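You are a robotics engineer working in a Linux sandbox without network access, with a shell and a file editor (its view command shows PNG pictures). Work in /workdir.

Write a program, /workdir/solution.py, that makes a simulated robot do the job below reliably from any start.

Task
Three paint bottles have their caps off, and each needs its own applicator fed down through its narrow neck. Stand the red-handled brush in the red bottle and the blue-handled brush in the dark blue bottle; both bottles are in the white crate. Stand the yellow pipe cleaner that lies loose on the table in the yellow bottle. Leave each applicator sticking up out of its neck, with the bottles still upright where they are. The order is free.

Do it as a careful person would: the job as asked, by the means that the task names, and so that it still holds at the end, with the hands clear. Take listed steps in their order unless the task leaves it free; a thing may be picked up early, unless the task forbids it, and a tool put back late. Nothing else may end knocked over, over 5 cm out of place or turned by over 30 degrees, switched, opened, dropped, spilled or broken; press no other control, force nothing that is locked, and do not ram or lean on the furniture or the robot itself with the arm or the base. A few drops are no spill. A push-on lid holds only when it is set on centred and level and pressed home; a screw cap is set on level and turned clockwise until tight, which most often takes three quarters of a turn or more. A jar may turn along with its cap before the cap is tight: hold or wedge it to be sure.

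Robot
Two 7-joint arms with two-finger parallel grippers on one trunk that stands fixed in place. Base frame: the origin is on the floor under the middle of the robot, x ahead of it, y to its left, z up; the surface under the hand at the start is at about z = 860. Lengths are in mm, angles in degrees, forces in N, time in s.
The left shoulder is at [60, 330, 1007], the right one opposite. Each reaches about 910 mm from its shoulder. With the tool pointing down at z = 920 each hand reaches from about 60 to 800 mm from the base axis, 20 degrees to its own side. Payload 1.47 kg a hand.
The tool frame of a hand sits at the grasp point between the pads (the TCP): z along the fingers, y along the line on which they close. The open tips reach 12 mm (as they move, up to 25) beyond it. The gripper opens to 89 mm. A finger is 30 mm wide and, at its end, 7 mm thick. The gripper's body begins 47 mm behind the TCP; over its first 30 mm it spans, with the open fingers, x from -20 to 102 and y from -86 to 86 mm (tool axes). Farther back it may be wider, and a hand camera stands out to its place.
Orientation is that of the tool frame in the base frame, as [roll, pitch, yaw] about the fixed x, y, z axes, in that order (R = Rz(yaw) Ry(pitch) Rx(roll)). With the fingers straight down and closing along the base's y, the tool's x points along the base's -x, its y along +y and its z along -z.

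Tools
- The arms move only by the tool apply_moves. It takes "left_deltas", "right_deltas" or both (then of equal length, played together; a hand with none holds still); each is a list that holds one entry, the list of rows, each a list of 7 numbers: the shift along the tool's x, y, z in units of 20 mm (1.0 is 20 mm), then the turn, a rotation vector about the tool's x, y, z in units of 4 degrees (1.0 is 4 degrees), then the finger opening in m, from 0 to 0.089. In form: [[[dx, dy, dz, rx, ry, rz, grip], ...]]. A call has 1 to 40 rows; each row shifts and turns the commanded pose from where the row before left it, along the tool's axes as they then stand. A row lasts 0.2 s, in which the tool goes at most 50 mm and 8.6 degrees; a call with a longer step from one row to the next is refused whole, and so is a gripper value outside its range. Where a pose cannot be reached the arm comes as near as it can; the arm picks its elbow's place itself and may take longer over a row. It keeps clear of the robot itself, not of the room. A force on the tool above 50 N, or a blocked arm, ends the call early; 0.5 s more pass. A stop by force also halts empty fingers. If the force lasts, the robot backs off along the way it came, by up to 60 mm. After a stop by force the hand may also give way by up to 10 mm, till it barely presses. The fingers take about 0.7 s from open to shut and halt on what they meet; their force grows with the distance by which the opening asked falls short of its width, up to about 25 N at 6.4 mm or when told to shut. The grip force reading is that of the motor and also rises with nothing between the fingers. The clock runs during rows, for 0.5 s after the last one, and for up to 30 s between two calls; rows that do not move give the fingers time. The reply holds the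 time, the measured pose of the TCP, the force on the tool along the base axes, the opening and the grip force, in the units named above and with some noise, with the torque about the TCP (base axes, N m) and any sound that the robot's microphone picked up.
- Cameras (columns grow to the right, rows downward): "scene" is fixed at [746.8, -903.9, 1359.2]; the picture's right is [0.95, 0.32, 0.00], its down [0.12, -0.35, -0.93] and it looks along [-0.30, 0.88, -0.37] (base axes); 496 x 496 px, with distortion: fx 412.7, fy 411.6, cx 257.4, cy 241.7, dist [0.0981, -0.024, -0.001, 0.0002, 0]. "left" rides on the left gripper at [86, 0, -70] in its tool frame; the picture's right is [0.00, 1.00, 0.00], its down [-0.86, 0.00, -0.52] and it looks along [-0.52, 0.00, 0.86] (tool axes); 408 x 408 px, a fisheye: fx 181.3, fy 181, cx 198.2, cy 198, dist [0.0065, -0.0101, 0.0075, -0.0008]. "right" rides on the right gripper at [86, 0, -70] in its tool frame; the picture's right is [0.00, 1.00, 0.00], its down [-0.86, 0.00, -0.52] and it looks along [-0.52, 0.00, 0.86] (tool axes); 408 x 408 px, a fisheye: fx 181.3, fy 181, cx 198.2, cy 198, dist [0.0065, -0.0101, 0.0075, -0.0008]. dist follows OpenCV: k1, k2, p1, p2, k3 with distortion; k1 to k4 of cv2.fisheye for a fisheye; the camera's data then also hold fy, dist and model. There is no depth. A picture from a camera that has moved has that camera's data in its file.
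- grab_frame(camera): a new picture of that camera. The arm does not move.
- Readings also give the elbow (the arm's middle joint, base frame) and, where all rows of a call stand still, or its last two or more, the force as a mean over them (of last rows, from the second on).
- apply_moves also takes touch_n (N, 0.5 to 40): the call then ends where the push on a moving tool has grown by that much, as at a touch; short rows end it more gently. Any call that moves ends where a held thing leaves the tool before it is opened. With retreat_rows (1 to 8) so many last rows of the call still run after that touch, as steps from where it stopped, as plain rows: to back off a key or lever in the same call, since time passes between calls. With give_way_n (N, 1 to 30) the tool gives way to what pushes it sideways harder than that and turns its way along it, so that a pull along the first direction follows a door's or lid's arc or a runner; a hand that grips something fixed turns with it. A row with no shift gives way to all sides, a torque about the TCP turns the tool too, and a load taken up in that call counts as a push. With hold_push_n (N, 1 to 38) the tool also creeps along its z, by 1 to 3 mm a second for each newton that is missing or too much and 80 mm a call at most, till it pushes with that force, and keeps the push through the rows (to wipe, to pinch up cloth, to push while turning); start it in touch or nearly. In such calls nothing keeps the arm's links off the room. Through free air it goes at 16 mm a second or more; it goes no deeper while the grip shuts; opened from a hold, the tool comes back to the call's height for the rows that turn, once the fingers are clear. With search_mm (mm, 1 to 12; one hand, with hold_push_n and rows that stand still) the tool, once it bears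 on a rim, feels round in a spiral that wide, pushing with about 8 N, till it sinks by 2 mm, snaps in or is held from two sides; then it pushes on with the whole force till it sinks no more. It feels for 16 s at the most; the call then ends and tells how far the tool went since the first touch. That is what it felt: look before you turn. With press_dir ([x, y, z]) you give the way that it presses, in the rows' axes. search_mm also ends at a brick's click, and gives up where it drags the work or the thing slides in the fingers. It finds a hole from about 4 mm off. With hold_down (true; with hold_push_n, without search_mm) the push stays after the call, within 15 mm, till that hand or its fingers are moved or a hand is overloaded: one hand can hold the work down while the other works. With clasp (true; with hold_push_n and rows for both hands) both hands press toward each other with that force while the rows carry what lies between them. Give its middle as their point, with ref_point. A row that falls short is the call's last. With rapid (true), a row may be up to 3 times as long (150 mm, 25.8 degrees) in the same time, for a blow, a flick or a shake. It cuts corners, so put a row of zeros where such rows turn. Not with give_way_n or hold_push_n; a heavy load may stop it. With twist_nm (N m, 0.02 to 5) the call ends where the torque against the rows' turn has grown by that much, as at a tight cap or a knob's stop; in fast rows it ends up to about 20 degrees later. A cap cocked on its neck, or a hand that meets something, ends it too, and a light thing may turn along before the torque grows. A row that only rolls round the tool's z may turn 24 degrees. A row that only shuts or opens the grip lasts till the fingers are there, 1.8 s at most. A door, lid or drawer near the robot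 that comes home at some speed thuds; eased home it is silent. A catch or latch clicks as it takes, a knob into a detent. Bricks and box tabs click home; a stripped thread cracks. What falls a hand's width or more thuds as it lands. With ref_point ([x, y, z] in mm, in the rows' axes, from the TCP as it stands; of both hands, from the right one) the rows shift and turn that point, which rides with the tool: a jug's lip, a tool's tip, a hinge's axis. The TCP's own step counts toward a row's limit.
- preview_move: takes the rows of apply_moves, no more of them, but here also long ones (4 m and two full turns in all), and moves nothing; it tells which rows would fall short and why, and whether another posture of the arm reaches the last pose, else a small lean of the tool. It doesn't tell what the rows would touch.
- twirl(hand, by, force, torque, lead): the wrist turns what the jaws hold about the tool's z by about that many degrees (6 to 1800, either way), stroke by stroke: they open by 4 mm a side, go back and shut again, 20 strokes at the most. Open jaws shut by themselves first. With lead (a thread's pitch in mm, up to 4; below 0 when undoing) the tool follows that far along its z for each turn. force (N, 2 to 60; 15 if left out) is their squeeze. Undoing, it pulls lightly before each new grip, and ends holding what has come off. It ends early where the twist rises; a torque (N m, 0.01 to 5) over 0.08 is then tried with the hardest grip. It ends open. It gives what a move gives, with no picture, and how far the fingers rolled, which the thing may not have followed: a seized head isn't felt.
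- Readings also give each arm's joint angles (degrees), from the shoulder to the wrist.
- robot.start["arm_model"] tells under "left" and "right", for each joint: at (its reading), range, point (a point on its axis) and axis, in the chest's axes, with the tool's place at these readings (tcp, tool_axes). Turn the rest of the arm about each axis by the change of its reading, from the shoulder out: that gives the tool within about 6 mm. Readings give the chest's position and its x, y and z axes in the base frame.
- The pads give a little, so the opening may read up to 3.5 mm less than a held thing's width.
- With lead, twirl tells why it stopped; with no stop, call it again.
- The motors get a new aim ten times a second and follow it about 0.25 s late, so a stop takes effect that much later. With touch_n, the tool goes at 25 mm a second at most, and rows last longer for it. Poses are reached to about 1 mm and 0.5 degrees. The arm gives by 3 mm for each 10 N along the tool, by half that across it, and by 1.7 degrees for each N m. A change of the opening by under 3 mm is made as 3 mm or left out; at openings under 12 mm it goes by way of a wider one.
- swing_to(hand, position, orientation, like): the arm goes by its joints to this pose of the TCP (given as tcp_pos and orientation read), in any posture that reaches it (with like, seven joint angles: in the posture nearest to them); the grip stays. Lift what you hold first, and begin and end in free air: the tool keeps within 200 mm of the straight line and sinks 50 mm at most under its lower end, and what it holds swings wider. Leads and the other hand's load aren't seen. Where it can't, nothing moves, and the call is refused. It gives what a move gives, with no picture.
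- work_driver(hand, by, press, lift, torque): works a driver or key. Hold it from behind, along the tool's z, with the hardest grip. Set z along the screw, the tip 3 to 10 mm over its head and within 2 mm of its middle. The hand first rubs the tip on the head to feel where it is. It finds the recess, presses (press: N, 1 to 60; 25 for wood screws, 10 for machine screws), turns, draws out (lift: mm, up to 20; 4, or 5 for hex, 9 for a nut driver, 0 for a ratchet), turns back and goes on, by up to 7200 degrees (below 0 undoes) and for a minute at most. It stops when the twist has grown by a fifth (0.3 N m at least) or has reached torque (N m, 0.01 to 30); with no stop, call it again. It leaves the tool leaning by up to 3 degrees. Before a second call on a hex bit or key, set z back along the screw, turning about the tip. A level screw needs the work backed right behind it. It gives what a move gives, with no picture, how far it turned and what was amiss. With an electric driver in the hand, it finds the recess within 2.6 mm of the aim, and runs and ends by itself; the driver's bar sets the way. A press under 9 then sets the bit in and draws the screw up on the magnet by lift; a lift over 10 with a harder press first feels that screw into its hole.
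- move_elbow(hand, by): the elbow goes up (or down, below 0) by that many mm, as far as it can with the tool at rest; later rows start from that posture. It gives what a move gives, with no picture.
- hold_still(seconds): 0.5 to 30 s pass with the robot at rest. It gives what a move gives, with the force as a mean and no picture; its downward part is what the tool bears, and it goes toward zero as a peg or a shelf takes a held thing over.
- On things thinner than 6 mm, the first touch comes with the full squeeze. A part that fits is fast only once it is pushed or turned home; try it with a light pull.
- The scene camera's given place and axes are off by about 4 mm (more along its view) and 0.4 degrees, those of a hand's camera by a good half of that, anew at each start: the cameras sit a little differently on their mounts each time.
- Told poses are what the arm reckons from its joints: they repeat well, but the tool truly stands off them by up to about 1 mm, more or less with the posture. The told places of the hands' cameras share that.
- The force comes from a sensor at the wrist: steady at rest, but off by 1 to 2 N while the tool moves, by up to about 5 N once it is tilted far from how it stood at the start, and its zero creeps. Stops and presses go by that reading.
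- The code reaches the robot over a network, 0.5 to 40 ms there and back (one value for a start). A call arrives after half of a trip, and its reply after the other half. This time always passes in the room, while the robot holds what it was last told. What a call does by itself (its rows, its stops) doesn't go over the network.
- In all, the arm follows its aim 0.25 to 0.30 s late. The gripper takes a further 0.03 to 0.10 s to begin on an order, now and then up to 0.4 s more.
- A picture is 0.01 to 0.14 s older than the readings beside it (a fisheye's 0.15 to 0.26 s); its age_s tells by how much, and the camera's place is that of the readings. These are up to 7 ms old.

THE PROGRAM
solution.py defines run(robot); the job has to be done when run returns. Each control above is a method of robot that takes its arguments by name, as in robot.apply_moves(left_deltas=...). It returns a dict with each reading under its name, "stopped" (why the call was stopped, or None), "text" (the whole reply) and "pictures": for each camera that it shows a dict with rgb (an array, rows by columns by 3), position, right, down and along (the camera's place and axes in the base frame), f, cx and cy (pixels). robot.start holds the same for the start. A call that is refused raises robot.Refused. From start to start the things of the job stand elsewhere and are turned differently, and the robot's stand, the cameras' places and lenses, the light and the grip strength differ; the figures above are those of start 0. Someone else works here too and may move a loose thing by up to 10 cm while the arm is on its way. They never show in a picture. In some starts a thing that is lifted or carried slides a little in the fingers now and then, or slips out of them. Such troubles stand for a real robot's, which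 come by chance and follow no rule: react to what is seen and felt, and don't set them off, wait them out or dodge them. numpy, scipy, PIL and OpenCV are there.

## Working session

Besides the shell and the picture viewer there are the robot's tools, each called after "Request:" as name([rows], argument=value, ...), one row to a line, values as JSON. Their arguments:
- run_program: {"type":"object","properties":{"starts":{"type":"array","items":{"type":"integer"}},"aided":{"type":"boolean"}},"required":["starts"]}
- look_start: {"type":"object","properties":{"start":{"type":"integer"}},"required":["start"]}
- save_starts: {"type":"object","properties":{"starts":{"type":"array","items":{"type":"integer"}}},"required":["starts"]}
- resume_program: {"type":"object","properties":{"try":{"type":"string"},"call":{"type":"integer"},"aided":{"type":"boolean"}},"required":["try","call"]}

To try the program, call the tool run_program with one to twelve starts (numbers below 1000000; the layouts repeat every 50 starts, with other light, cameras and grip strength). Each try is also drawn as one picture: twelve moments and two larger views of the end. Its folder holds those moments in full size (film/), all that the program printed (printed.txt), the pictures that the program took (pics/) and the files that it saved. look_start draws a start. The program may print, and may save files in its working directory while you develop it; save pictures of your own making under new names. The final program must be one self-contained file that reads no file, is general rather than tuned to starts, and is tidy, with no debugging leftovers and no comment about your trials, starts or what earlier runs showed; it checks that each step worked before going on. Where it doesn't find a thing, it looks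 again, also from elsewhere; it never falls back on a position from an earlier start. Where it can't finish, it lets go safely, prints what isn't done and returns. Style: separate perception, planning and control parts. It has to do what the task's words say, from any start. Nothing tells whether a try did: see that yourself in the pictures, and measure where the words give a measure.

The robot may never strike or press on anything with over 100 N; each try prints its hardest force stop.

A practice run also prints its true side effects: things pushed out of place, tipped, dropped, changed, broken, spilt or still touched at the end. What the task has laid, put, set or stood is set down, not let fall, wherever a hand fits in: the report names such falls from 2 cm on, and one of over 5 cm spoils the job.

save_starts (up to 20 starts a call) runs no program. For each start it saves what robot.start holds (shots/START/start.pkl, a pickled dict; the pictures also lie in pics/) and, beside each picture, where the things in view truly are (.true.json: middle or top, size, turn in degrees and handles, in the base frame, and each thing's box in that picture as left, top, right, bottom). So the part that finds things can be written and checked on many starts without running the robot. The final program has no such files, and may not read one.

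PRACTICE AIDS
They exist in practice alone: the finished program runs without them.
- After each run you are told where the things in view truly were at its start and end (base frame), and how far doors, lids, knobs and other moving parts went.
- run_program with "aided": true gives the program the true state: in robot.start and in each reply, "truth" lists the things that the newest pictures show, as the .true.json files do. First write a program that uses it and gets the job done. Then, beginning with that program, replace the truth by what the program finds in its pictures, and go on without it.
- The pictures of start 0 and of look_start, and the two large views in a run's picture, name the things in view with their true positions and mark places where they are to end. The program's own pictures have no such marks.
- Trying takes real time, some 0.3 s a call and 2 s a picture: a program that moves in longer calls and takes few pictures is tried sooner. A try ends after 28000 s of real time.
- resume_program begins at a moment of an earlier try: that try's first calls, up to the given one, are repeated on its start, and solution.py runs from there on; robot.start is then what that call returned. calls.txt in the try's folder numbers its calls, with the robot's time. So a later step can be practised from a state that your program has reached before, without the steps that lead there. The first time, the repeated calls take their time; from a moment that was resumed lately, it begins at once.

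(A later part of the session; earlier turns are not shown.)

```bash
cd /workdir && cat src/b_perception.py
```

```text
# ============================================================== perception

# Edges of one finger and of the gripper's body, from point to point in the tool frame,
# as the hand's own camera sees them with the jaws wide open.
HAND_OUTLINE = np.reshape([
    [16.2, -52.8, -25.6, 15.8, -53.0, -6.8], [16.8, -51.4, -4.0, 16.7, -51.4, 8.4],
    [16.5, -51.5, 10.3, 16.5, -47.2, 10.7], [13.2, -44.4, 11.0, -8.3, -44.7, 11.5],
    [-12.5, -44.3, 9.0, -13.7, -44.8, -19.7], [25.8, -34.2, -46.7, 20.5, -45.4, -47.2],
    [28.2, -45.4, -54.6, 28.0, -46.9, -64.2]], (-1, 2, 3))

# A colour shows by the lesser of two weighted sums of red, green and blue.
STICK_DYES = {"red": ((1, -1, 0), (1, 0, -1)), "blue": ((-1, 0, 1), (0, -2, 2)), "yellow": ((-1, 2, -1), (1, 0, -1))}
BOTTLE_DYES = {"red": ((1, -1, 0), (1, 0, -1)), "blue": ((-2, 0, 2), (-2, 2, 0)), "yellow": ((0, 1, -1), (1, 0, -1))}


class View:
    """A picture of a hand's fisheye camera, with the camera's place."""

    def __init__(self, picture, tool, opening, mount_error):
        self.rgb = picture["rgb"]
        self.tool = tool
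        self.eye = np.array(picture["position"], float) + tool[:3, :3] @ mount_error
        self.axes = np.column_stack([picture["right"], picture["down"], picture["along"]])
        self.focal = np.array([picture["f"], picture["fy"]])
        self.centre = np.array([picture["cx"], picture["cy"]])
        self.lens = np.r_[np.array(picture["dist"])[::-1], 1.0]
        self.room = np.where(self.room_mask(opening)[..., None], self.rgb, np.nan).astype(np.float32)

    def project(self, local):
        radius = np.hypot(local[..., 0], local[..., 1]) + 1e-9
        angle = np.arctan2(radius, local[..., 2]).clip(max=1.4)
        scale = angle * np.polyval(self.lens, angle ** 2) / radius
        return local[..., :2] * scale[..., None] * self.focal + self.centre

    def pixels(self, points):
        return self.project((np.asarray(points) - self.eye) @ self.axes)

    def room_mask(self, opening):
        """The pixels that show neither the hand itself nor the black corners."""
        mask = np.zeros(self.rgb.shape[:2], np.uint8)
        cv2.circle(mask, (mask.shape[1] // 2, mask.shape[0] // 2), int(0.47 * mask.shape[0]), 1, -1)
        mask[int(self.pixels(transform(self.tool, [26.0, 38.0, -44.0]))[1]):] = 0
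        inner, tip = opening / 2, FINGER_REACH - 13.5 * (opening / 89) ** 2
        for side, (near, far, end) in product((1, -1), ((-0.5, 10, tip + 1), (8, 45, tip - 34))):
            corners = list(product((-16, 17), (side * (inner + near), side * (inner + far)), (-50, end)))
            outline = cv2.convexHull(self.pixels(transform(self.tool, corners)).round().astype(np.int32))
            cv2.fillConvexPoly(mask, outline, 0)
        return mask > 0

    def colours(self, points):
        """What the picture shows at a grid of points; NaN where they are out of sight."""
        return cv2.remap(self.room, self.pixels(points).astype(np.float32), None, cv2.INTER_LINEAR,
                         borderValue=(np.nan,) * 3)


def blur(image, sigma):
    return cv2.GaussianBlur(np.asarray(image, np.float32), (0, 0), sigma)


def soft(values, half):
    """Squeezes values into -1 to 1; `half` goes to one half."""
    return values / (np.abs(values) + half)


def average(layers, weights=None):
    """The weighted mean of maps, leaving out where one has no value; NaN where none has."""
    layers = np.asarray(layers)
    weights = np.isfinite(layers) * (1.0 if weights is None else np.asarray(weights))
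    total = weights.sum(axis=0)
    return (np.nan_to_num(layers) * weights).sum(axis=0) / np.where(total > 0, total, np.nan)


def dye(colours, sums):
    """How strongly colours tend to a hue, whatever their brightness."""
    return (colours @ np.float32(sums).T).min(axis=-1) / (colours.sum(axis=-1) + 40)


def grid(frame, reach_x, reach_y, step):
    """Points on the x-y plane of a frame, around its origin."""
    xs, ys = (np.arange(-(reach // step), reach // step + 1) * step for reach in (reach_x, reach_y))
    return frame[:3, 3] + xs[None, :, None] * frame[:3, 0] + ys[:, None, None] * frame[:3, 1]


def level(x, y, z):
    return make_pose([x, y, z], np.eye(3))


def find_mount_error(view):
    """How far a camera sits from its told place, by where it sees the open hand."""
    edges = np.concatenate([HAND_OUTLINE, HAND_OUTLINE[:, ::-1] * [1, -1, 1]])
    points = np.linspace(edges[:, 0], edges[:, 1], 8).reshape(-1, 3)

    def pixels(places):
        return view.project((places - CAMERA_PLACE) @ CAMERA_AXES)

    along = unit(pixels(points + 0.01 * np.tile(edges[:, 1] - edges[:, 0], (8, 1))) - pixels(points))
    slopes = np.gradient(blur(np.log(view.rgb.mean(axis=2) + 20), 0.9))
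    error = np.zeros(3)
    for span, count in ((9.0, 19), (1.0, 7), (0.3, 7)):
        trials = error + np.array(list(product(np.linspace(-span, span, count), repeat=3)))
        where = pixels(points - trials[:, None])[..., ::-1].transpose(2, 0, 1)
        down, right = (ndimage.map_coordinates(slope, where, order=1) for slope in slopes)
        error = trials[np.tanh(4 * (right * along[:, 1] - down * along[:, 0])).mean(axis=1).argmax()]
    return error


# -------------------------------------------------------------- applicators

def ridges(image, step):
    """How far each cell stands out from both its flanks, above and below it in the map."""
    known = np.isfinite(image)
    smooth = blur(np.nan_to_num(image), 1.3 / step) / blur(known, 1.3 / step).clip(1e-3)
    smooth[~known] = np.nan
    flank = int(round(7.5 / step))
    return np.nan_to_num(smooth - np.fmax(np.roll(smooth, flank, axis=0), np.roll(smooth, -flank, axis=0)))


def match_stick(kind, cues_at, frame, reach, angles, step):
    """The best fit of a stick on the x-y plane of `frame`, and the strength of each cue along it.

    The stick's middle lies within `reach` (along x, along y) of the origin and its axis at one of
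    the `angles` from x.  `cues_at` turns a grid of points into a list of (map, half, first place):
    the stick should show in that map as a ridge of height `half` or more, from that place upward.
    """
    guard = 16.0
    half_length = kind.length / 2 + guard
    sin = np.abs(np.sin(np.radians(angles))).max()
    extent = (reach[0] + half_length, reach[1] + half_length * sin + 12)
    cues = cues_at(grid(frame, *extent, step))
    middle = np.array(cues[0][0].shape[::-1]) // 2
    places = np.arange(-(half_length // step), half_length // step + 1) * step + kind.length / 2
    best = (-np.inf,)
    for angle in angles:
        spin = turn(UP, angle)[:2, :2]
        free = np.abs(spin) @ reach // step
        size = (free + [half_length // step, 12 // step]).astype(int)
        to_map = np.column_stack([spin, middle - spin @ size])
        score, strengths = 0, []
        for image, half, first in cues:
            turned = cv2.warpAffine(np.float32(image), to_map, 2 * size + 1, borderValue=np.nan,
                                    flags=cv2.INTER_LINEAR | cv2.WARP_INVERSE_MAP)
            evidence = soft(ridges(turned, step), half).clip(-0.2)
            inside = (places >= first) & (places <= kind.length)
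            beyond = ~inside & (places >= first - guard)
            strengths.append(cv2.filter2D(evidence, -1, (inside / inside.sum())[None]))
            score = score + strengths[-1] - cv2.filter2D(evidence.clip(0), -1, (beyond / inside.sum())[None])
        edge = size - free.astype(int)
        score = score[edge[1]:-edge[1], edge[0]:-edge[0]]
        cell = np.array(np.unravel_index(score.argmax(), score.shape))
        if score.max() > best[0]:
            best = (score.max(), angle, spin @ (cell[::-1] - free) * step,
                    [float(strength[tuple(cell + edge[::-1])]) for strength in strengths])
    _, angle, shift, strengths = best
    axis = frame[:3, :3] @ heading(angle)
    return Stick(kind, transform(frame, [*shift, 0]) - kind.length / 2 * axis, axis, -frame[:3, 2]), strengths


def frame_of(stick, normal):
    """The frame at the stick's middle with x along it and z along `normal`."""
    return pointing(stick.at(stick.kind.length / 2), normal, stick.axis)


def search_stick(kind, cues_at, frame, reach, swing):
    """A coarse search within `swing` degrees either way, and then a fine one."""
    stick, _ = match_stick(kind, cues_at, frame, reach, np.arange(-swing, swing + 1, 2.5), 1.5)
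    return match_stick(kind, cues_at, frame_of(stick, frame[:3, 2]), (12, 4), np.arange(-2.5, 2.6, 0.25), 0.5)


def table_cues(kind, views):
    """A lying stick shows by its colour; the bare end of a brush shows by its contrast alone."""
    def cues_at(points):
        colours = [view.colours(points) for view in views]
        cues = [(average([dye(seen, STICK_DYES[kind.colour]) for seen in colours]), 0.04, kind.dyed_from)]
        if kind.dyed_from:
            size = int(10 / np.linalg.norm(points[0, 1] - points[0, 0])) * 2 + 1
            usual = [cv2.medianBlur(np.nan_to_num(seen, nan=90).astype(np.uint8), size) for seen in colours]
            odd = [np.abs(np.log((seen + 20) / (plain + 20.0))).mean(axis=2) for seen, plain in zip(colours, usual)]
            cues.append((average(odd), 0.1, 0.0))
        return cues
    return cues_at


def fit_hook(stick, views, turns, slides=(0.0,)):
    """The stick, turned about and slid along its axis so that its hook is best seen, and how well."""
    trials = [replace(stick, tip=stick.at(slide), bend=turn(stick.axis, angle) @ stick.bend)
              for angle, slide in product(turns, slides)]
    points = np.array([np.vstack([trial.hook_points(np.linspace(0.3, 0.9, 6)), trial.at([2, 5, 8, -4, -7, -10])])
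                       for trial in trials])
    seen = np.nan_to_num(average([dye(view.colours(points), STICK_DYES[stick.kind.colour]) for view in views]))
    hook = seen[:, :6].mean(axis=1)
    best = np.argmax(hook + 0.4 * (seen[:, 6:9].mean(axis=1) - seen[:, 9:].mean(axis=1)))
    return trials[best], hook[best]


def find_lying(kind, views, centre, reach):
    """The applicator that lies anywhere within `reach` (along x, along y) of `centre`, or None."""
    frame = level(*centre[:2], TABLE + kind.radius(kind.length / 2))
    stick, strengths = search_stick(kind, table_cues(kind, views), frame, reach, 180)
    if strengths[0] < 0.35:
        return None
    if kind.hook:
        flipped = replace(stick, tip=stick.at(kind.length), axis=-stick.axis)
        fits = [fit_hook(way, views, np.arange(-90, 91, 7.5), np.arange(-14, 15, 2.0)) for way in (stick, flipped)]
        stick = max(fits, key=lambda fit: fit[1])[0]
    return stick


def confirm_lying(stick, view):
    """The stick's exact place, if it still lies about where it was, or None."""
    found, strengths = search_stick(stick.kind, table_cues(stick.kind, [view]), frame_of(stick, UP), (8, 8), 5)
    if strengths[0] < 0.35:
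        return None
    tip = found.at(found.place_of(stick.tip)) if abs(found.place_of(stick.tip)) < 12 else found.tip
    return Stick(stick.kind, tip, found.axis, across(stick.bend, found.axis))


def change(view, other, points):
    """How much two pictures from one place differ at a grid of points, exposure aside."""
    gain = np.nanmedian((view.room + 5) / (other.room + 5), axis=(0, 1))
    return np.abs(np.log((view.colours(points) + 14) / (other.colours(points) * gain + 14))).mean(axis=2)


def find_held(load, sightings):
    """How a stick sits in the fingers, in the tool frame, or None.

    Each sighting is the pose of the holding tool, a view of it, and a view from the same place
    with the tool elsewhere.  Flat pads keep the stick in the tool's x-z plane.
    """
    def cues_at(points):
        places = [transform(tool, points) for tool, _, _ in sightings]
        changes = [change(view, other, where) for (_, view, other), where in zip(sightings, places)]
        dyes = [dye(view.colours(where), STICK_DYES[load.kind.colour]) for (_, view, _), where in zip(sightings, places)]
        return [(np.prod(changes, axis=0) ** (1 / len(changes)), 0.12, 0.0), (average(dyes), 0.06, load.kind.dyed_from)]

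    frame = frame_of(load, [0, 1, 0])
    frame[1, 3] = 0.0
    found, strengths = search_stick(load.kind, cues_at, frame, (45, 45), 35)
    if strengths[0] < 0.2 or sum(strengths) < 0.45:
        return None
    return replace(found, bend=across(load.bend, found.axis))


def is_standing(kind, neck, view, backdrop):
    """Whether something of the stick's colour has come to stick up out of the neck."""
    height = min(kind.length + (kind.hook[0] if kind.hook else 0) - BOTTLE_DEPTH, 60.0)
    points = grid(pointing(neck + (height / 2 + 3) * UP, (view.eye - neck) * [1, 1, 0], UP), height / 2 - 3, 28, 1.0)
    gained = dye(view.colours(points), STICK_DYES[kind.colour]) - dye(backdrop.colours(points), STICK_DYES[kind.colour])
    evidence = soft(np.nan_to_num(change(view, backdrop, points)), 0.2) + soft(np.nan_to_num(gained), 0.08)
    return (evidence.max(axis=0) - np.median(evidence, axis=0)).mean() > 0.45


# -------------------------------------------------------------- bottles

def ring(radius, width, step):
    """A ring-shaped kernel that sums to one, and the outward directions in it."""
    offsets = np.arange(-((radius + 2 * width) // step), (radius + 2 * width) // step + 1) * step
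    x, y = np.meshgrid(offsets, offsets)
    distance = np.hypot(x, y) + 1e-6
    kernel = np.exp(-0.5 * ((distance - radius) / width) ** 2)
    return kernel / kernel.sum(), x / distance, y / distance


def neck_scores(colour, views, frame, reach, step):
    """For each cell of a level grid, how much it looks like a dark hole over coloured shoulders."""
    points = grid(frame, reach[0] + 36, reach[1] + 36, step)
    rim, outward_x, outward_y = ring(NECK_RADIUS, max(0.7, 0.6 * step), step)
    shoulders, surround = ring(19.5, 2.5, step)[0], ring(34.0, 2.5, step)[0]
    holes, dyes, weights = [], [], []
    for view in views:
        seen = view.colours(points)
        slope_y, slope_x = np.nan_to_num(np.gradient(blur(np.log(seen.max(axis=2) + 12), 0.7 / step), step))
        size = np.hypot(slope_x, slope_y) + 0.1
        holes.append(cv2.filter2D(slope_x / size, -1, rim * outward_x) + cv2.filter2D(slope_y / size, -1, rim * outward_y))
        hue = soft(np.nan_to_num(dye(view.colours(points - 24 * UP), BOTTLE_DYES[colour])), 0.15).clip(0)
        dyes.append(cv2.filter2D(hue, -1, shoulders) - 0.4 * cv2.filter2D(hue, -1, surround))
        in_sight = cv2.filter2D(np.isfinite(seen[..., 0]).astype(np.float32), -1, shoulders) > 0.85
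        weights.append(in_sight * unit(view.eye - points)[..., 2].clip(0) ** 4)
    trust = np.minimum(np.sum(weights, axis=0) / 0.4, 1)
    scores = trust * np.sqrt(np.nan_to_num(average(holes, weights).clip(0) * average(dyes, weights).clip(0)))
    edge = int(36 // step)
    return scores[edge:-edge, edge:-edge], points[edge:-edge, edge:-edge]


def match_neck(colour, views, centre, reach, lifts, step):
    """The likeliest centre of the rim near `centre`, and its score; the bottle stands `lifts` above the table."""
    found = []
    for lift in lifts:
        scores, points = neck_scores(colour, views, level(*centre[:2], TABLE + BOTTLE_HEIGHT + lift), reach, step)
        found.append((points.reshape(-1, 3)[scores.argmax()], float(scores.max())))
    return max(found, key=lambda fit: fit[1])


def find_neck(colour, views, centre, reach):
    """The open bottle of this colour within `reach` of `centre`, roughly, or None."""
    neck, score = match_neck(colour, views, centre, reach, (1, 8), 1.5)
    return neck if score > 0.2 else None


def confirm_neck(colour, views, neck):
    """The exact centre of the rim, from views close above it, or None."""
    found, score = match_neck(colour, views, neck, (14, 14), np.arange(0, 15, 2.0), 0.5)
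    return found if score > 0.3 else None


# -------------------------------------------------------------- other things

def find_clutter(views, centre, reach):
    """Points on edges that stand above the table: where all views agree on a pattern."""
    step, heights = 2.0, np.arange(0.0, 150.0, 5.0)
    table = grid(level(*centre[:2], TABLE), *reach, step)
    agreement = []
    for height in heights:
        patterns = []
        for view in views:
            shade = np.log(view.colours(table + height * UP) + 20)
            detail = shade - blur(shade, 2.0)
            patterns.append(detail / np.sqrt(cv2.blur(np.nan_to_num(detail ** 2).mean(axis=2), (7, 7)) + 0.0012)[..., None])
        count = np.isfinite(patterns).all(axis=3).sum(axis=0)
        patterns = np.nan_to_num(patterns)
        shared = (patterns.sum(axis=0) ** 2 - (patterns ** 2).sum(axis=0)).mean(axis=2)
        agreement.append(cv2.blur(np.float32(shared / np.maximum(count * (count - 1), 12)), (7, 7)))
    agreement = np.array(agreement)
    height = heights[agreement.argmax(axis=0)]
    raised = (agreement.max(axis=0) > 0.6) & (agreement.max(axis=0) > agreement[:3].max(axis=0) + 0.3) & (height > 15)
    raised = ndimage.binary_opening(raised, np.ones((2, 2)))
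    return (table + height[..., None] * UP)[raised]


def columns(points, necks):
    """Spheres that fill the room under the points, leaving out the known bottles."""
    for neck in necks:
        points = points[np.linalg.norm(points[:, :2] - neck[:2], axis=1) > BOTTLE_RADIUS + 12]
    cells = {(x, y, z) for x, y, top in np.round((points - TABLE * UP) / 8) for z in np.arange(top, 0, -1)}
    return balls(8 * np.reshape(sorted(cells), (-1, 3)) + TABLE * UP, 6.0)
```

```bash
cd /workdir && cat src/c_planning.py
```

```text
# ============================================================== planning

POLE = balls([[-85.0, 0.0, z] for z in range(760, 1700, 30)], 35.0)
SKYLINE = TABLE + 170.0  # hands and loads travel above this height
PINCH_OPENING = 24.0
CARRY_HEIGHT = TABLE + 225.0  # of the TCP above a lying applicator
STATION = np.array([430.0, 0.0])  # where an applicator changes hands
HOLD_OPENING = 36.0
HOLD_ANGLE = 60.0  # between the feeding tool and the applicator
HOLD_DEPTH = 10.0  # of the applicator in the feeding fingers, beyond the TCP
HOVER = 50.0  # of the tip over the neck
SIDESTEP = 26.0  # of a held applicator between the two pictures that measure it


def hand_boxes(opening):
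    """Boxes around a hand in its tool frame: their centres and half sizes."""
    spans = np.array([  # least x, most x, half width, least z, most z
        [-15, 15, opening / 2 + 11, -15, FINGER_REACH],  # fingers
        [-14, 14, opening / 2 + 26, -35, -15],  # knuckles
        [-14, 14, opening / 3 + 56, -85, -35],  # linkage
        [-26, 31, 52, -100, -45],  # body
        [-37, 37, 48, -155, -100],
        [-38, 38, 45, -300, -155],  # flange
        [-57, -25, 19, -119, -82],  # box on the back
        [75, 109, 17, -98, -60],  # camera
        [30, 80, 6, -130, -85]], float)  # camera stalk
    low = np.column_stack([spans[:, 0], -spans[:, 2], spans[:, 3]])
    high = np.column_stack([spans[:, 1], spans[:, 2], spans[:, 4]])
    return (low + high) / 2, (high - low) / 2


def hand_bottom(pose, opening):
    """The height of the hand's lowest corner."""
    centres, halves = hand_boxes(opening)
    return (transform(pose, centres)[:, 2] - halves @ np.abs(pose[2, :3])).min()


def hand_clearance(pose, opening, obstacles):
    """The least distance from the hand to any of the spheres."""
    local = (obstacles[:, :3] - pose[:3, 3]) @ pose[:3, :3]
    near = np.linalg.norm(local + [0, 0, 120], axis=1) < 320
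    centres, halves = hand_boxes(opening)
    outside = np.abs(local[near, None] - centres) - halves
    distance = np.linalg.norm(np.maximum(outside, 0), axis=2) + np.minimum(outside.max(axis=2), 0)
    return (distance - obstacles[near, 3:]).min(initial=100.0)


def ball_clearance(spheres, obstacles):
    squares = ((spheres[:, :3] ** 2).sum(1)[:, None] + (obstacles[:, :3] ** 2).sum(1)
               - 2 * spheres[:, :3] @ obstacles[:, :3].T)
    distance = np.sqrt(np.maximum(squares, 0)) - spheres[:, 3:] - obstacles[:, 3]
    return distance.min(initial=100.0)


class Chain:
    """The kinematics and the shape of one arm."""

    STRAIGHT_ELBOW = 23.0
    LEVER = 200.0  # weighs turns against shifts

    def __init__(self, start, side):
        model = start["arm_model"][side]
        chest = make_pose(start["chest position"], np.transpose(start["chest axes"]))
        self.zero = np.array(model["at"])
        self.low, self.high = np.array(model["range"], float).T
        self.points = transform(chest, model["point"])
        self.axes = unit(model["axis"]) @ chest[:3, :3].T
        self.tool = chest @ pointing(model["tcp"], model["tool_axes"][2], model["tool_axes"][0])
        self.crosses = np.array([np.cross(np.eye(3), axis) for axis in self.axes])
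        self.shoulder = self.points[1]
        self.low[3] = self.STRAIGHT_ELBOW + 8

    def forward(self, joints):
        """Tool poses, joint points and joint axes for rows of joint angles."""
        angles = np.radians(np.atleast_2d(joints) - self.zero)[..., None, None]
        turns = np.eye(3) + np.sin(angles) * self.crosses + (1 - np.cos(angles)) * (self.crosses @ self.crosses)
        links = np.tile(np.eye(4), (len(angles), 7, 1, 1))
        links[..., :3, :3] = turns
        links[..., :3, 3] = self.points - np.einsum("njab,jb->nja", turns, self.points)
        for joint in range(1, 7):
            links[:, joint] = links[:, joint - 1] @ links[:, joint]
        points = np.einsum("njab,jb->nja", links[..., :3, :3], self.points) + links[..., :3, 3]
        axes = np.einsum("njab,jb->nja", links[..., :3, :3], self.axes)
        return links[:, 6] @ self.tool, points, axes

    def solve(self, goal, joints, steps, tidy=0):
        """Damped least squares toward `goal`; the first `tidy` steps also raise the elbow."""
        joints = np.array(np.atleast_2d(joints), float)
        for step in range(steps + 1):
            tools, points, axes = self.forward(joints)
            spin = Rotation.from_matrix(goal[:3, :3] @ tools[:, :3, :3].transpose(0, 2, 1)).as_rotvec()
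            error = np.hstack([goal[:3, 3] - tools[:, :3, 3], self.LEVER * spin])
            miss = np.linalg.norm(error, axis=1)
            if step == steps or (step >= tidy and miss.max() < 0.3):
                return joints, miss
            moves = np.concatenate([np.cross(axes, tools[:, None, :3, 3] - points), self.LEVER * axes], axis=2)
            inverse = moves @ np.linalg.inv(moves.transpose(0, 2, 1) @ moves + 60 * np.eye(6))
            error *= np.minimum(1, 90 / np.maximum(miss, 1e-9))[:, None]
            change = np.zeros_like(joints)
            if step < tidy:
                change = np.radians(np.clip(joints, self.low + 30, self.high - 30) - joints) * 0.3
                change[:, 2] -= 0.3 * np.radians(joints[:, 2])
                error -= np.einsum("nja,nj->na", moves, change)
            change += np.einsum("nja,na->nj", inverse, error)
            change *= np.minimum(1, 0.5 / np.abs(change).max(axis=1, keepdims=True).clip(1e-9))
            joints = np.clip(joints + np.degrees(change), self.low, self.high)

    def slack(self, joints):
        """How far the joints are from the nearest end of their ranges."""
        return np.minimum(joints - self.low, self.high - joints).min(axis=-1)

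    def awkwardness(self, joints):
        """Grows as the elbow leaves its place on top, the arm twists and joints near their limits."""
        _, points, _ = self.forward(joints)
        line = unit(points[:, 5] - self.shoulder)
        elbow = points[:, 3] - self.shoulder
        elbow = unit(elbow - line * (elbow * line).sum(1, keepdims=True))
        outward = unit(np.cross(UP, line))
        swivel = np.degrees(np.arcsin(np.abs((elbow * outward).sum(1))))
        swivel = np.where(elbow[:, 2] < -0.2, 180 - swivel, swivel)
        twist = 0.5 * np.maximum(np.abs(joints[:, 2]) - 60, 0) + 0.2 * np.abs(joints[:, 4])
        return 0.5 * swivel + twist + 2 * np.maximum(25 - self.slack(joints), 0)

    def postures(self, goal, now):
        """Distinct joint angles that reach `goal`, each with a cost, the best first."""
        base = self.axes[0, 2] * (azimuth(goal[:3, 3] - 200 * goal[:3, 2] - self.shoulder))
        seeds = [now] + [[base, -10, 0, 110, roll, pitch, spin]
                         for (roll, pitch), spin in product(((0, 70), (-90, 60), (90, 60), (0, -30)), (-110, 0, 110))]
        joints, miss = self.solve(goal, seeds, 45, tidy=30)
        joints = joints[(miss < 1) & (self.slack(joints) > 3)]
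        if not len(joints):
            return []
        costs = self.awkwardness(joints) + 0.06 * np.abs(joints - now).sum(axis=1)
        found = []
        for index in np.argsort(costs):
            if all(np.abs(joints[index] - other).max() > 15 for _, other in found):
                found.append((costs[index], joints[index]))
        return found

    def track(self, joints, poses):
        """The joint angles along a path of poses, or None where the arm cannot follow it."""
        path = []
        for pose in poses:
            (joints,), (miss,) = self.solve(pose, joints, 8)
            if miss > 1 or self.slack(joints) < 2:
                return None
            path.append(joints)

    def swings_wide(self, first, last):
        """Whether the tool strays far from the straight line between two postures."""
        points = self.forward(np.linspace(first, last, 15))[0][:, :3, 3]
        strays = np.linalg.norm(points - np.linspace(points[0], points[-1], 15), axis=1).max()
        return strays > 150 or points[:, 2].min() < min(points[0, 2], points[-1, 2]) - 35

    def link_balls(self, joints):
        """Spheres around the arm from the upper arm to the wrist."""
        (tool,), (points,), (axes,) = self.forward(joints)
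        elbow, wrist = points[3], points[5]
        knee = wrist + axes[4] * ((elbow - wrist) @ axes[4])
        head = tool[:3, 3] + tool[:3, 2] * ((wrist - tool[:3, 3]) @ tool[:3, 2])
        return np.vstack([balls(np.linspace(self.shoulder, points[2], 6), 70.0),
                          balls([elbow, knee], 66.0),
                          balls(np.linspace(knee, wrist, 9)[1:-1], 58.0),
                          balls([wrist + offset * axes[5] for offset in (-45, 0, 45)], 47.0),
                          balls([(wrist + head) / 2], 46.0)])

    def body_balls(self, joints):
        """Spheres around the whole arm with its hand, as the other arm has to see it."""
        (tool,), _, _ = self.forward(joints)
        hand = np.array([[0, 0, 5, 28], [0, 0, -25, 34], [0, 35, -65, 36], [0, -35, -65, 36], [0, 0, -100, 58],
                         [0, 0, -150, 48], [0, 0, -200, 45], [0, 0, -255, 45], [92, 0, -80, 24]], float)
        column = balls(self.shoulder - np.outer(np.arange(0, 260, 30), UP), 55.0)
        return np.vstack([self.link_balls(joints), column, balls(transform(tool, hand[:, :3]), hand[:, 3])])


@dataclass
class Freedom:
    """What one arm may do just now."""
    chain: Chain
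    joints: np.ndarray
    obstacles: np.ndarray
    opening: float
    load: Stick = None  # in the tool frame

    def beside(self, *spheres):
        return replace(self, obstacles=np.vstack([self.obstacles, *spheres]))

    def clearance(self, path, at_work=False):
        """The least room around the arm along a joint path.

        At work the hand may go down among the things, and its load is meant to meet them.
        """
        least = 100.0
        for joints, tool in zip(np.atleast_2d(path), self.chain.forward(path)[0]):
            spheres = self.chain.link_balls(joints)
            if self.load and not at_work:
                spheres = np.vstack([spheres, self.load.moved(tool).balls()])
            least = min(least, ball_clearance(spheres, self.obstacles), hand_clearance(tool, self.opening, self.obstacles))
            if not at_work:
                outer = spheres[np.linalg.norm(spheres[:, :3] - self.chain.shoulder, axis=1) > 200]
                least = min(least, hand_bottom(tool, self.opening) - SKYLINE, (outer[:, 2] - outer[:, 3]).min() - SKYLINE)
        return least

    def posture(self, pose, then=(), margin=15.0):
        """Cost and angles of the best clear posture for `pose` from which the work `then` is clear too."""
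        if min(hand_clearance(p, self.opening, self.obstacles) for p in (pose, *then)) < margin:
            return None
        options = []
        for cost, joints in self.chain.postures(pose, self.joints)[:3]:
            path = self.chain.track(joints, (pose, *then))
            room = -1 if path is None else min(self.clearance(path, at_work=True), self.clearance(path[0]))
            if room >= margin:
                strain = max(12 - self.chain.slack(path).min(), 0) + 0.15 * np.abs(np.diff(path, axis=0)).sum()
                options.append((cost + strain + max(30 - room, 0), joints))
        return min(options, key=lambda option: option[0], default=None)

    def best(self, candidates, margin=15.0):
        """Of (penalty, pose, work after it, label), the one that costs least: pose, posture and label."""
        least, choice = np.inf, None
        for penalty, pose, then, label in sorted(candidates, key=lambda candidate: candidate[0]):
            if penalty + 15 > least:
                break
            found = self.posture(pose, then, margin)
            if found and found[0] + penalty < least:
                least, choice = found[0] + penalty, (pose, found[1], label)
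        return choice

    def swing_is_clear(self, first, last, margin):
        return self.clearance(np.linspace(first, last, int(np.abs(last - first).max() / 4) + 2)) >= margin

    def route(self, goal):
        """Postures to swing through, ending with `goal`, or None."""
        now = self.joints
        margin = min(20.0, self.clearance([now, goal]) - 3)
        if self.swing_is_clear(now, goal, margin):
            return [goal]
        first, middle, last = self.chain.forward([now, (now + goal) / 2, goal])[0]
        inward = unit((self.chain.shoulder - middle[:3, 3]) * [1, 1, 0])
        outward = np.array([0.0, np.sign(self.chain.shoulder[1]), 0.0])
        for lift, pull, spread in ((0, 0, 0), (60, 0, 0), (60, 100, 0), (0, 0, 120), (120, 0, 0), (60, 0, 200),
                                   (120, 150, 0), (200, 80, 0), (150, 0, 300)):
            detour = lift * UP + pull * inward + spread * outward
            (via,), _ = self.chain.solve(shifted(middle, detour), (now + goal) / 2, 12)
            (leave,), _ = self.chain.solve(shifted(first, detour), now, 12)
            (enter,), _ = self.chain.solve(shifted(last, detour), goal, 12)
            for stops in ([via, goal], [leave, goal], [enter, goal], [leave, via, enter, goal]):
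                if all(self.swing_is_clear(a, b, margin) for a, b in zip([now] + stops, stops)):
                    return stops
        return None


# -------------------------------------------------------------- looking

def plan_look(freedom, target, eyes, dips, aim=0.0):
    """Pose and posture for the best of the (penalty, camera place) from which to see `target`.

    The target should show `aim` degrees above the middle of the picture.
    """
    candidates = []
    for (penalty, eye), dip, swerve in product(eyes, dips, (0, 25, -25, 50, -50, 80, -80)):
        pose = reaching(eye, azimuth(eye - freedom.chain.shoulder) + swerve, dip)
        sight = unit(target - eye)
        x, y, z = sight @ pose[:3, :3]
        for roll in (0.0, 0.6 * np.degrees(np.arctan2(-y, np.hypot(x, z)))):
            axes = pose[:3, :3] @ turn(UP, roll)
            right, down, along = sight @ axes @ CAMERA_AXES
            off = np.hypot(np.degrees(np.arctan2(right, along)), np.degrees(np.arctan2(-down, along)) - aim)
            if off < 26:
                cost = penalty + 0.15 * abs(swerve) + 0.6 * off + 0.1 * abs(roll)
                candidates.append((cost, with_camera_at(eye, make_pose(eye, axes)), (), None))
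    return freedom.best(candidates, margin=18.0)


def plan_side_view(freedom, tool, target, height):
    """A view from `height` of a stick near `target`, across the plane of the fingers that hold it."""
    eyes = [(0.6 * abs(abs(angle) - 90) + 0.15 * (distance - 150),
             target * [1, 1, 0] + height * UP + distance * heading(azimuth(tool[:3, 2]) + angle))
            for angle, distance in product((45, 65, 90, 110, 125, 140, -45, -65, -90, -110, -125, -140), (150, 190, 230))]
    return plan_look(freedom, target, eyes, (15, 28), aim=15.0)


# -------------------------------------------------------------- picking up and laying down

def pinch_pose(stick, place, camera_side):
    """The tool pose, straight down with the finger tips on the table, around a lying stick."""
    point = stick.at(place)
    return pointing([point[0], point[1], TABLE + FINGER_REACH], -UP, camera_side * stick.axis)


def rising(pose):
    return shifted(pose, max(CARRY_HEIGHT - pose[2, 3], 0.0) * UP)


def plan_pinch(freedom, stick, places, margin):
    """Pose and posture above the best clear pinch; the label is its place and the camera's side."""
    candidates = []
    for place, side in product(places, (1, -1)):
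        pose = pinch_pose(stick, place, side)
        way_down = between(rising(pose), pose, 25)
        room = min(hand_clearance(p, freedom.opening, freedom.obstacles) for p in way_down)
        if room >= margin:
            penalty = 0.4 * abs(place - stick.kind.pinch_at[0]) + 3 * max(22 - room, 0)
            candidates.append((penalty, rising(pose), way_down, (place, side)))
    return freedom.best(candidates, margin)


def holding_pose(load, tip, axis, ahead):
    """The tool pose that puts `load` at `tip` along `axis`, the fingers pointing toward `ahead`."""
    return pointing(tip, axis, ahead) @ np.linalg.inv(pointing(load.tip, load.axis, UP))


def plan_lay_down(freedom):
    """Pose and posture above a free spot for the load; the label is the pose in which it lies there."""
    load, candidates = freedom.load, []
    for x, y, direction in product((330, 380, 430), (-120, -60, 0, 60, 120), range(0, 360, 45)):
        pose = holding_pose(load, [x, y, 0] - load.kind.length / 2 * heading(direction), heading(direction), -UP)
        spheres = load.moved(pose).balls()
        bottom = min(hand_bottom(pose, freedom.opening), (spheres[:, 2] - spheres[:, 3]).min())
        pose = shifted(pose, (TABLE - bottom) * UP)
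        room = ball_clearance(load.moved(pose).balls(), freedom.obstacles)
        if room > 25:
            above = shifted(pose, 200 * UP)
            candidates.append((100 - room + 0.1 * np.hypot(x - 380, y), above, between(above, pose, 40), pose))
    return freedom.best(candidates)


# -------------------------------------------------------------- handing over

def station_pose(load, direction):
    """The pose in which the picking hand holds its load upright, tip down, for the other hand."""
    pose = holding_pose(load, [*STATION, SKYLINE + 35], UP, heading(direction))
    return shifted(pose, max(SKYLINE + 30 - hand_bottom(pose, 0.0), 0.0) * UP)


def hold_pose(stick, direction):
    """The pose in which the feeding hand, coming toward `direction`, grips the upper end."""
    ahead = across(heading(direction), stick.axis)
    z = np.sin(np.radians(HOLD_ANGLE)) * ahead - np.cos(np.radians(HOLD_ANGLE)) * stick.axis
    return pointing(stick.at(stick.kind.hold_at) - HOLD_DEPTH * z, z, stick.axis)


def taking_direction(stick, giving_pose):
    """From where to take a stick: a hook must lie flat between the pads, or they twist it loose."""
    giving = azimuth(giving_pose[:3, 2])
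    if not stick.kind.hook:
        return giving - 125.0
    return giving - 65.0 - (giving - 65.0 - azimuth(stick.bend)) % 180


def plan_take(freedom, stick, giving_pose):
    """Pose and posture from which to close in on the offered stick; the label is the gripping pose."""
    pose = hold_pose(stick, taking_direction(stick, giving_pose))
    ready = backed_off(pose, 70)
    apart = np.linalg.norm(freedom.obstacles[:, :3] - giving_pose[:3, 3], axis=1) > 40
    freedom = replace(freedom, obstacles=freedom.obstacles[apart], opening=HOLD_OPENING)
    return freedom.best([(0.0, ready, between(ready, pose, 35), pose)], margin=5.0)


def plan_offer(giver, taker):
    """Pose and posture at the station that suit both arms."""
    pose = station_pose(giver.load, 0.0)
    half_way = -taking_direction(giver.load.moved(pose), pose) / 2
    candidates = []
    for bias in (0, 15, -15, 30, -30):
        pose = station_pose(giver.load, half_way + bias)
        found = giver.posture(pose)
        take = found and plan_take(taker.beside(giver.chain.body_balls(found[1])), giver.load.moved(pose), pose)
        if take:
            candidates.append((taker.chain.awkwardness(take[1][None])[0] + 0.3 * abs(bias), pose, (), None))
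    return giver.best(candidates)


# -------------------------------------------------------------- feeding

@dataclass(frozen=True)
class Feed:
    """The way into a neck: the fingers point toward `direction`, the stick leans back by `lean`."""
    neck: np.ndarray
    direction: float
    lean: float

    def pose(self, load, depth):
        """The tool pose with the tip `depth` down the neck; the lean fades so that it misses the wall."""
        lean = min(np.radians(self.lean), np.arctan2(10.0, max(depth, 1.0)))
        axis = np.cos(lean) * UP - np.sin(lean) * heading(self.direction)
        return holding_pose(load, self.neck - depth * axis, axis, heading(self.direction))

    def path(self, load, first, last, step):
        depths = np.linspace(first, last, int(np.ceil(abs(last - first) / step)) + 2)[1:]
        return [self.pose(load, depth) for depth in depths]

    def waiting_pose(self, load):
        return shifted(self.pose(load, -HOVER), -SIDESTEP * heading(self.direction))


def deepest_feed(load):
    """How deep the tip can go before it meets the floor or the fingers meet the rim."""
    corners = np.array([[x, 0, FINGER_REACH] for x in (-15, 15)])
    return min(BOTTLE_DEPTH, ((corners - load.tip) @ load.axis).min())


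def plan_feed(freedom, neck):
    """Pose and posture in which the load waits over this neck; the label is the feed."""
    load, candidates = freedom.load, []
    for swerve, lean in product((0, 15, -15, 35, -35, 60, -60), (0, 6, 12, 18)):
        feed = Feed(neck, azimuth(neck - freedom.chain.shoulder) + swerve, lean)
        way_in = [feed.pose(load, -HOVER)] + feed.path(load, -HOVER, deepest_feed(load), 25)
        candidates.append((0.4 * abs(swerve) + 0.7 * lean, feed.waiting_pose(load), way_in, feed))
    return freedom.best(candidates, margin=6.0)
```

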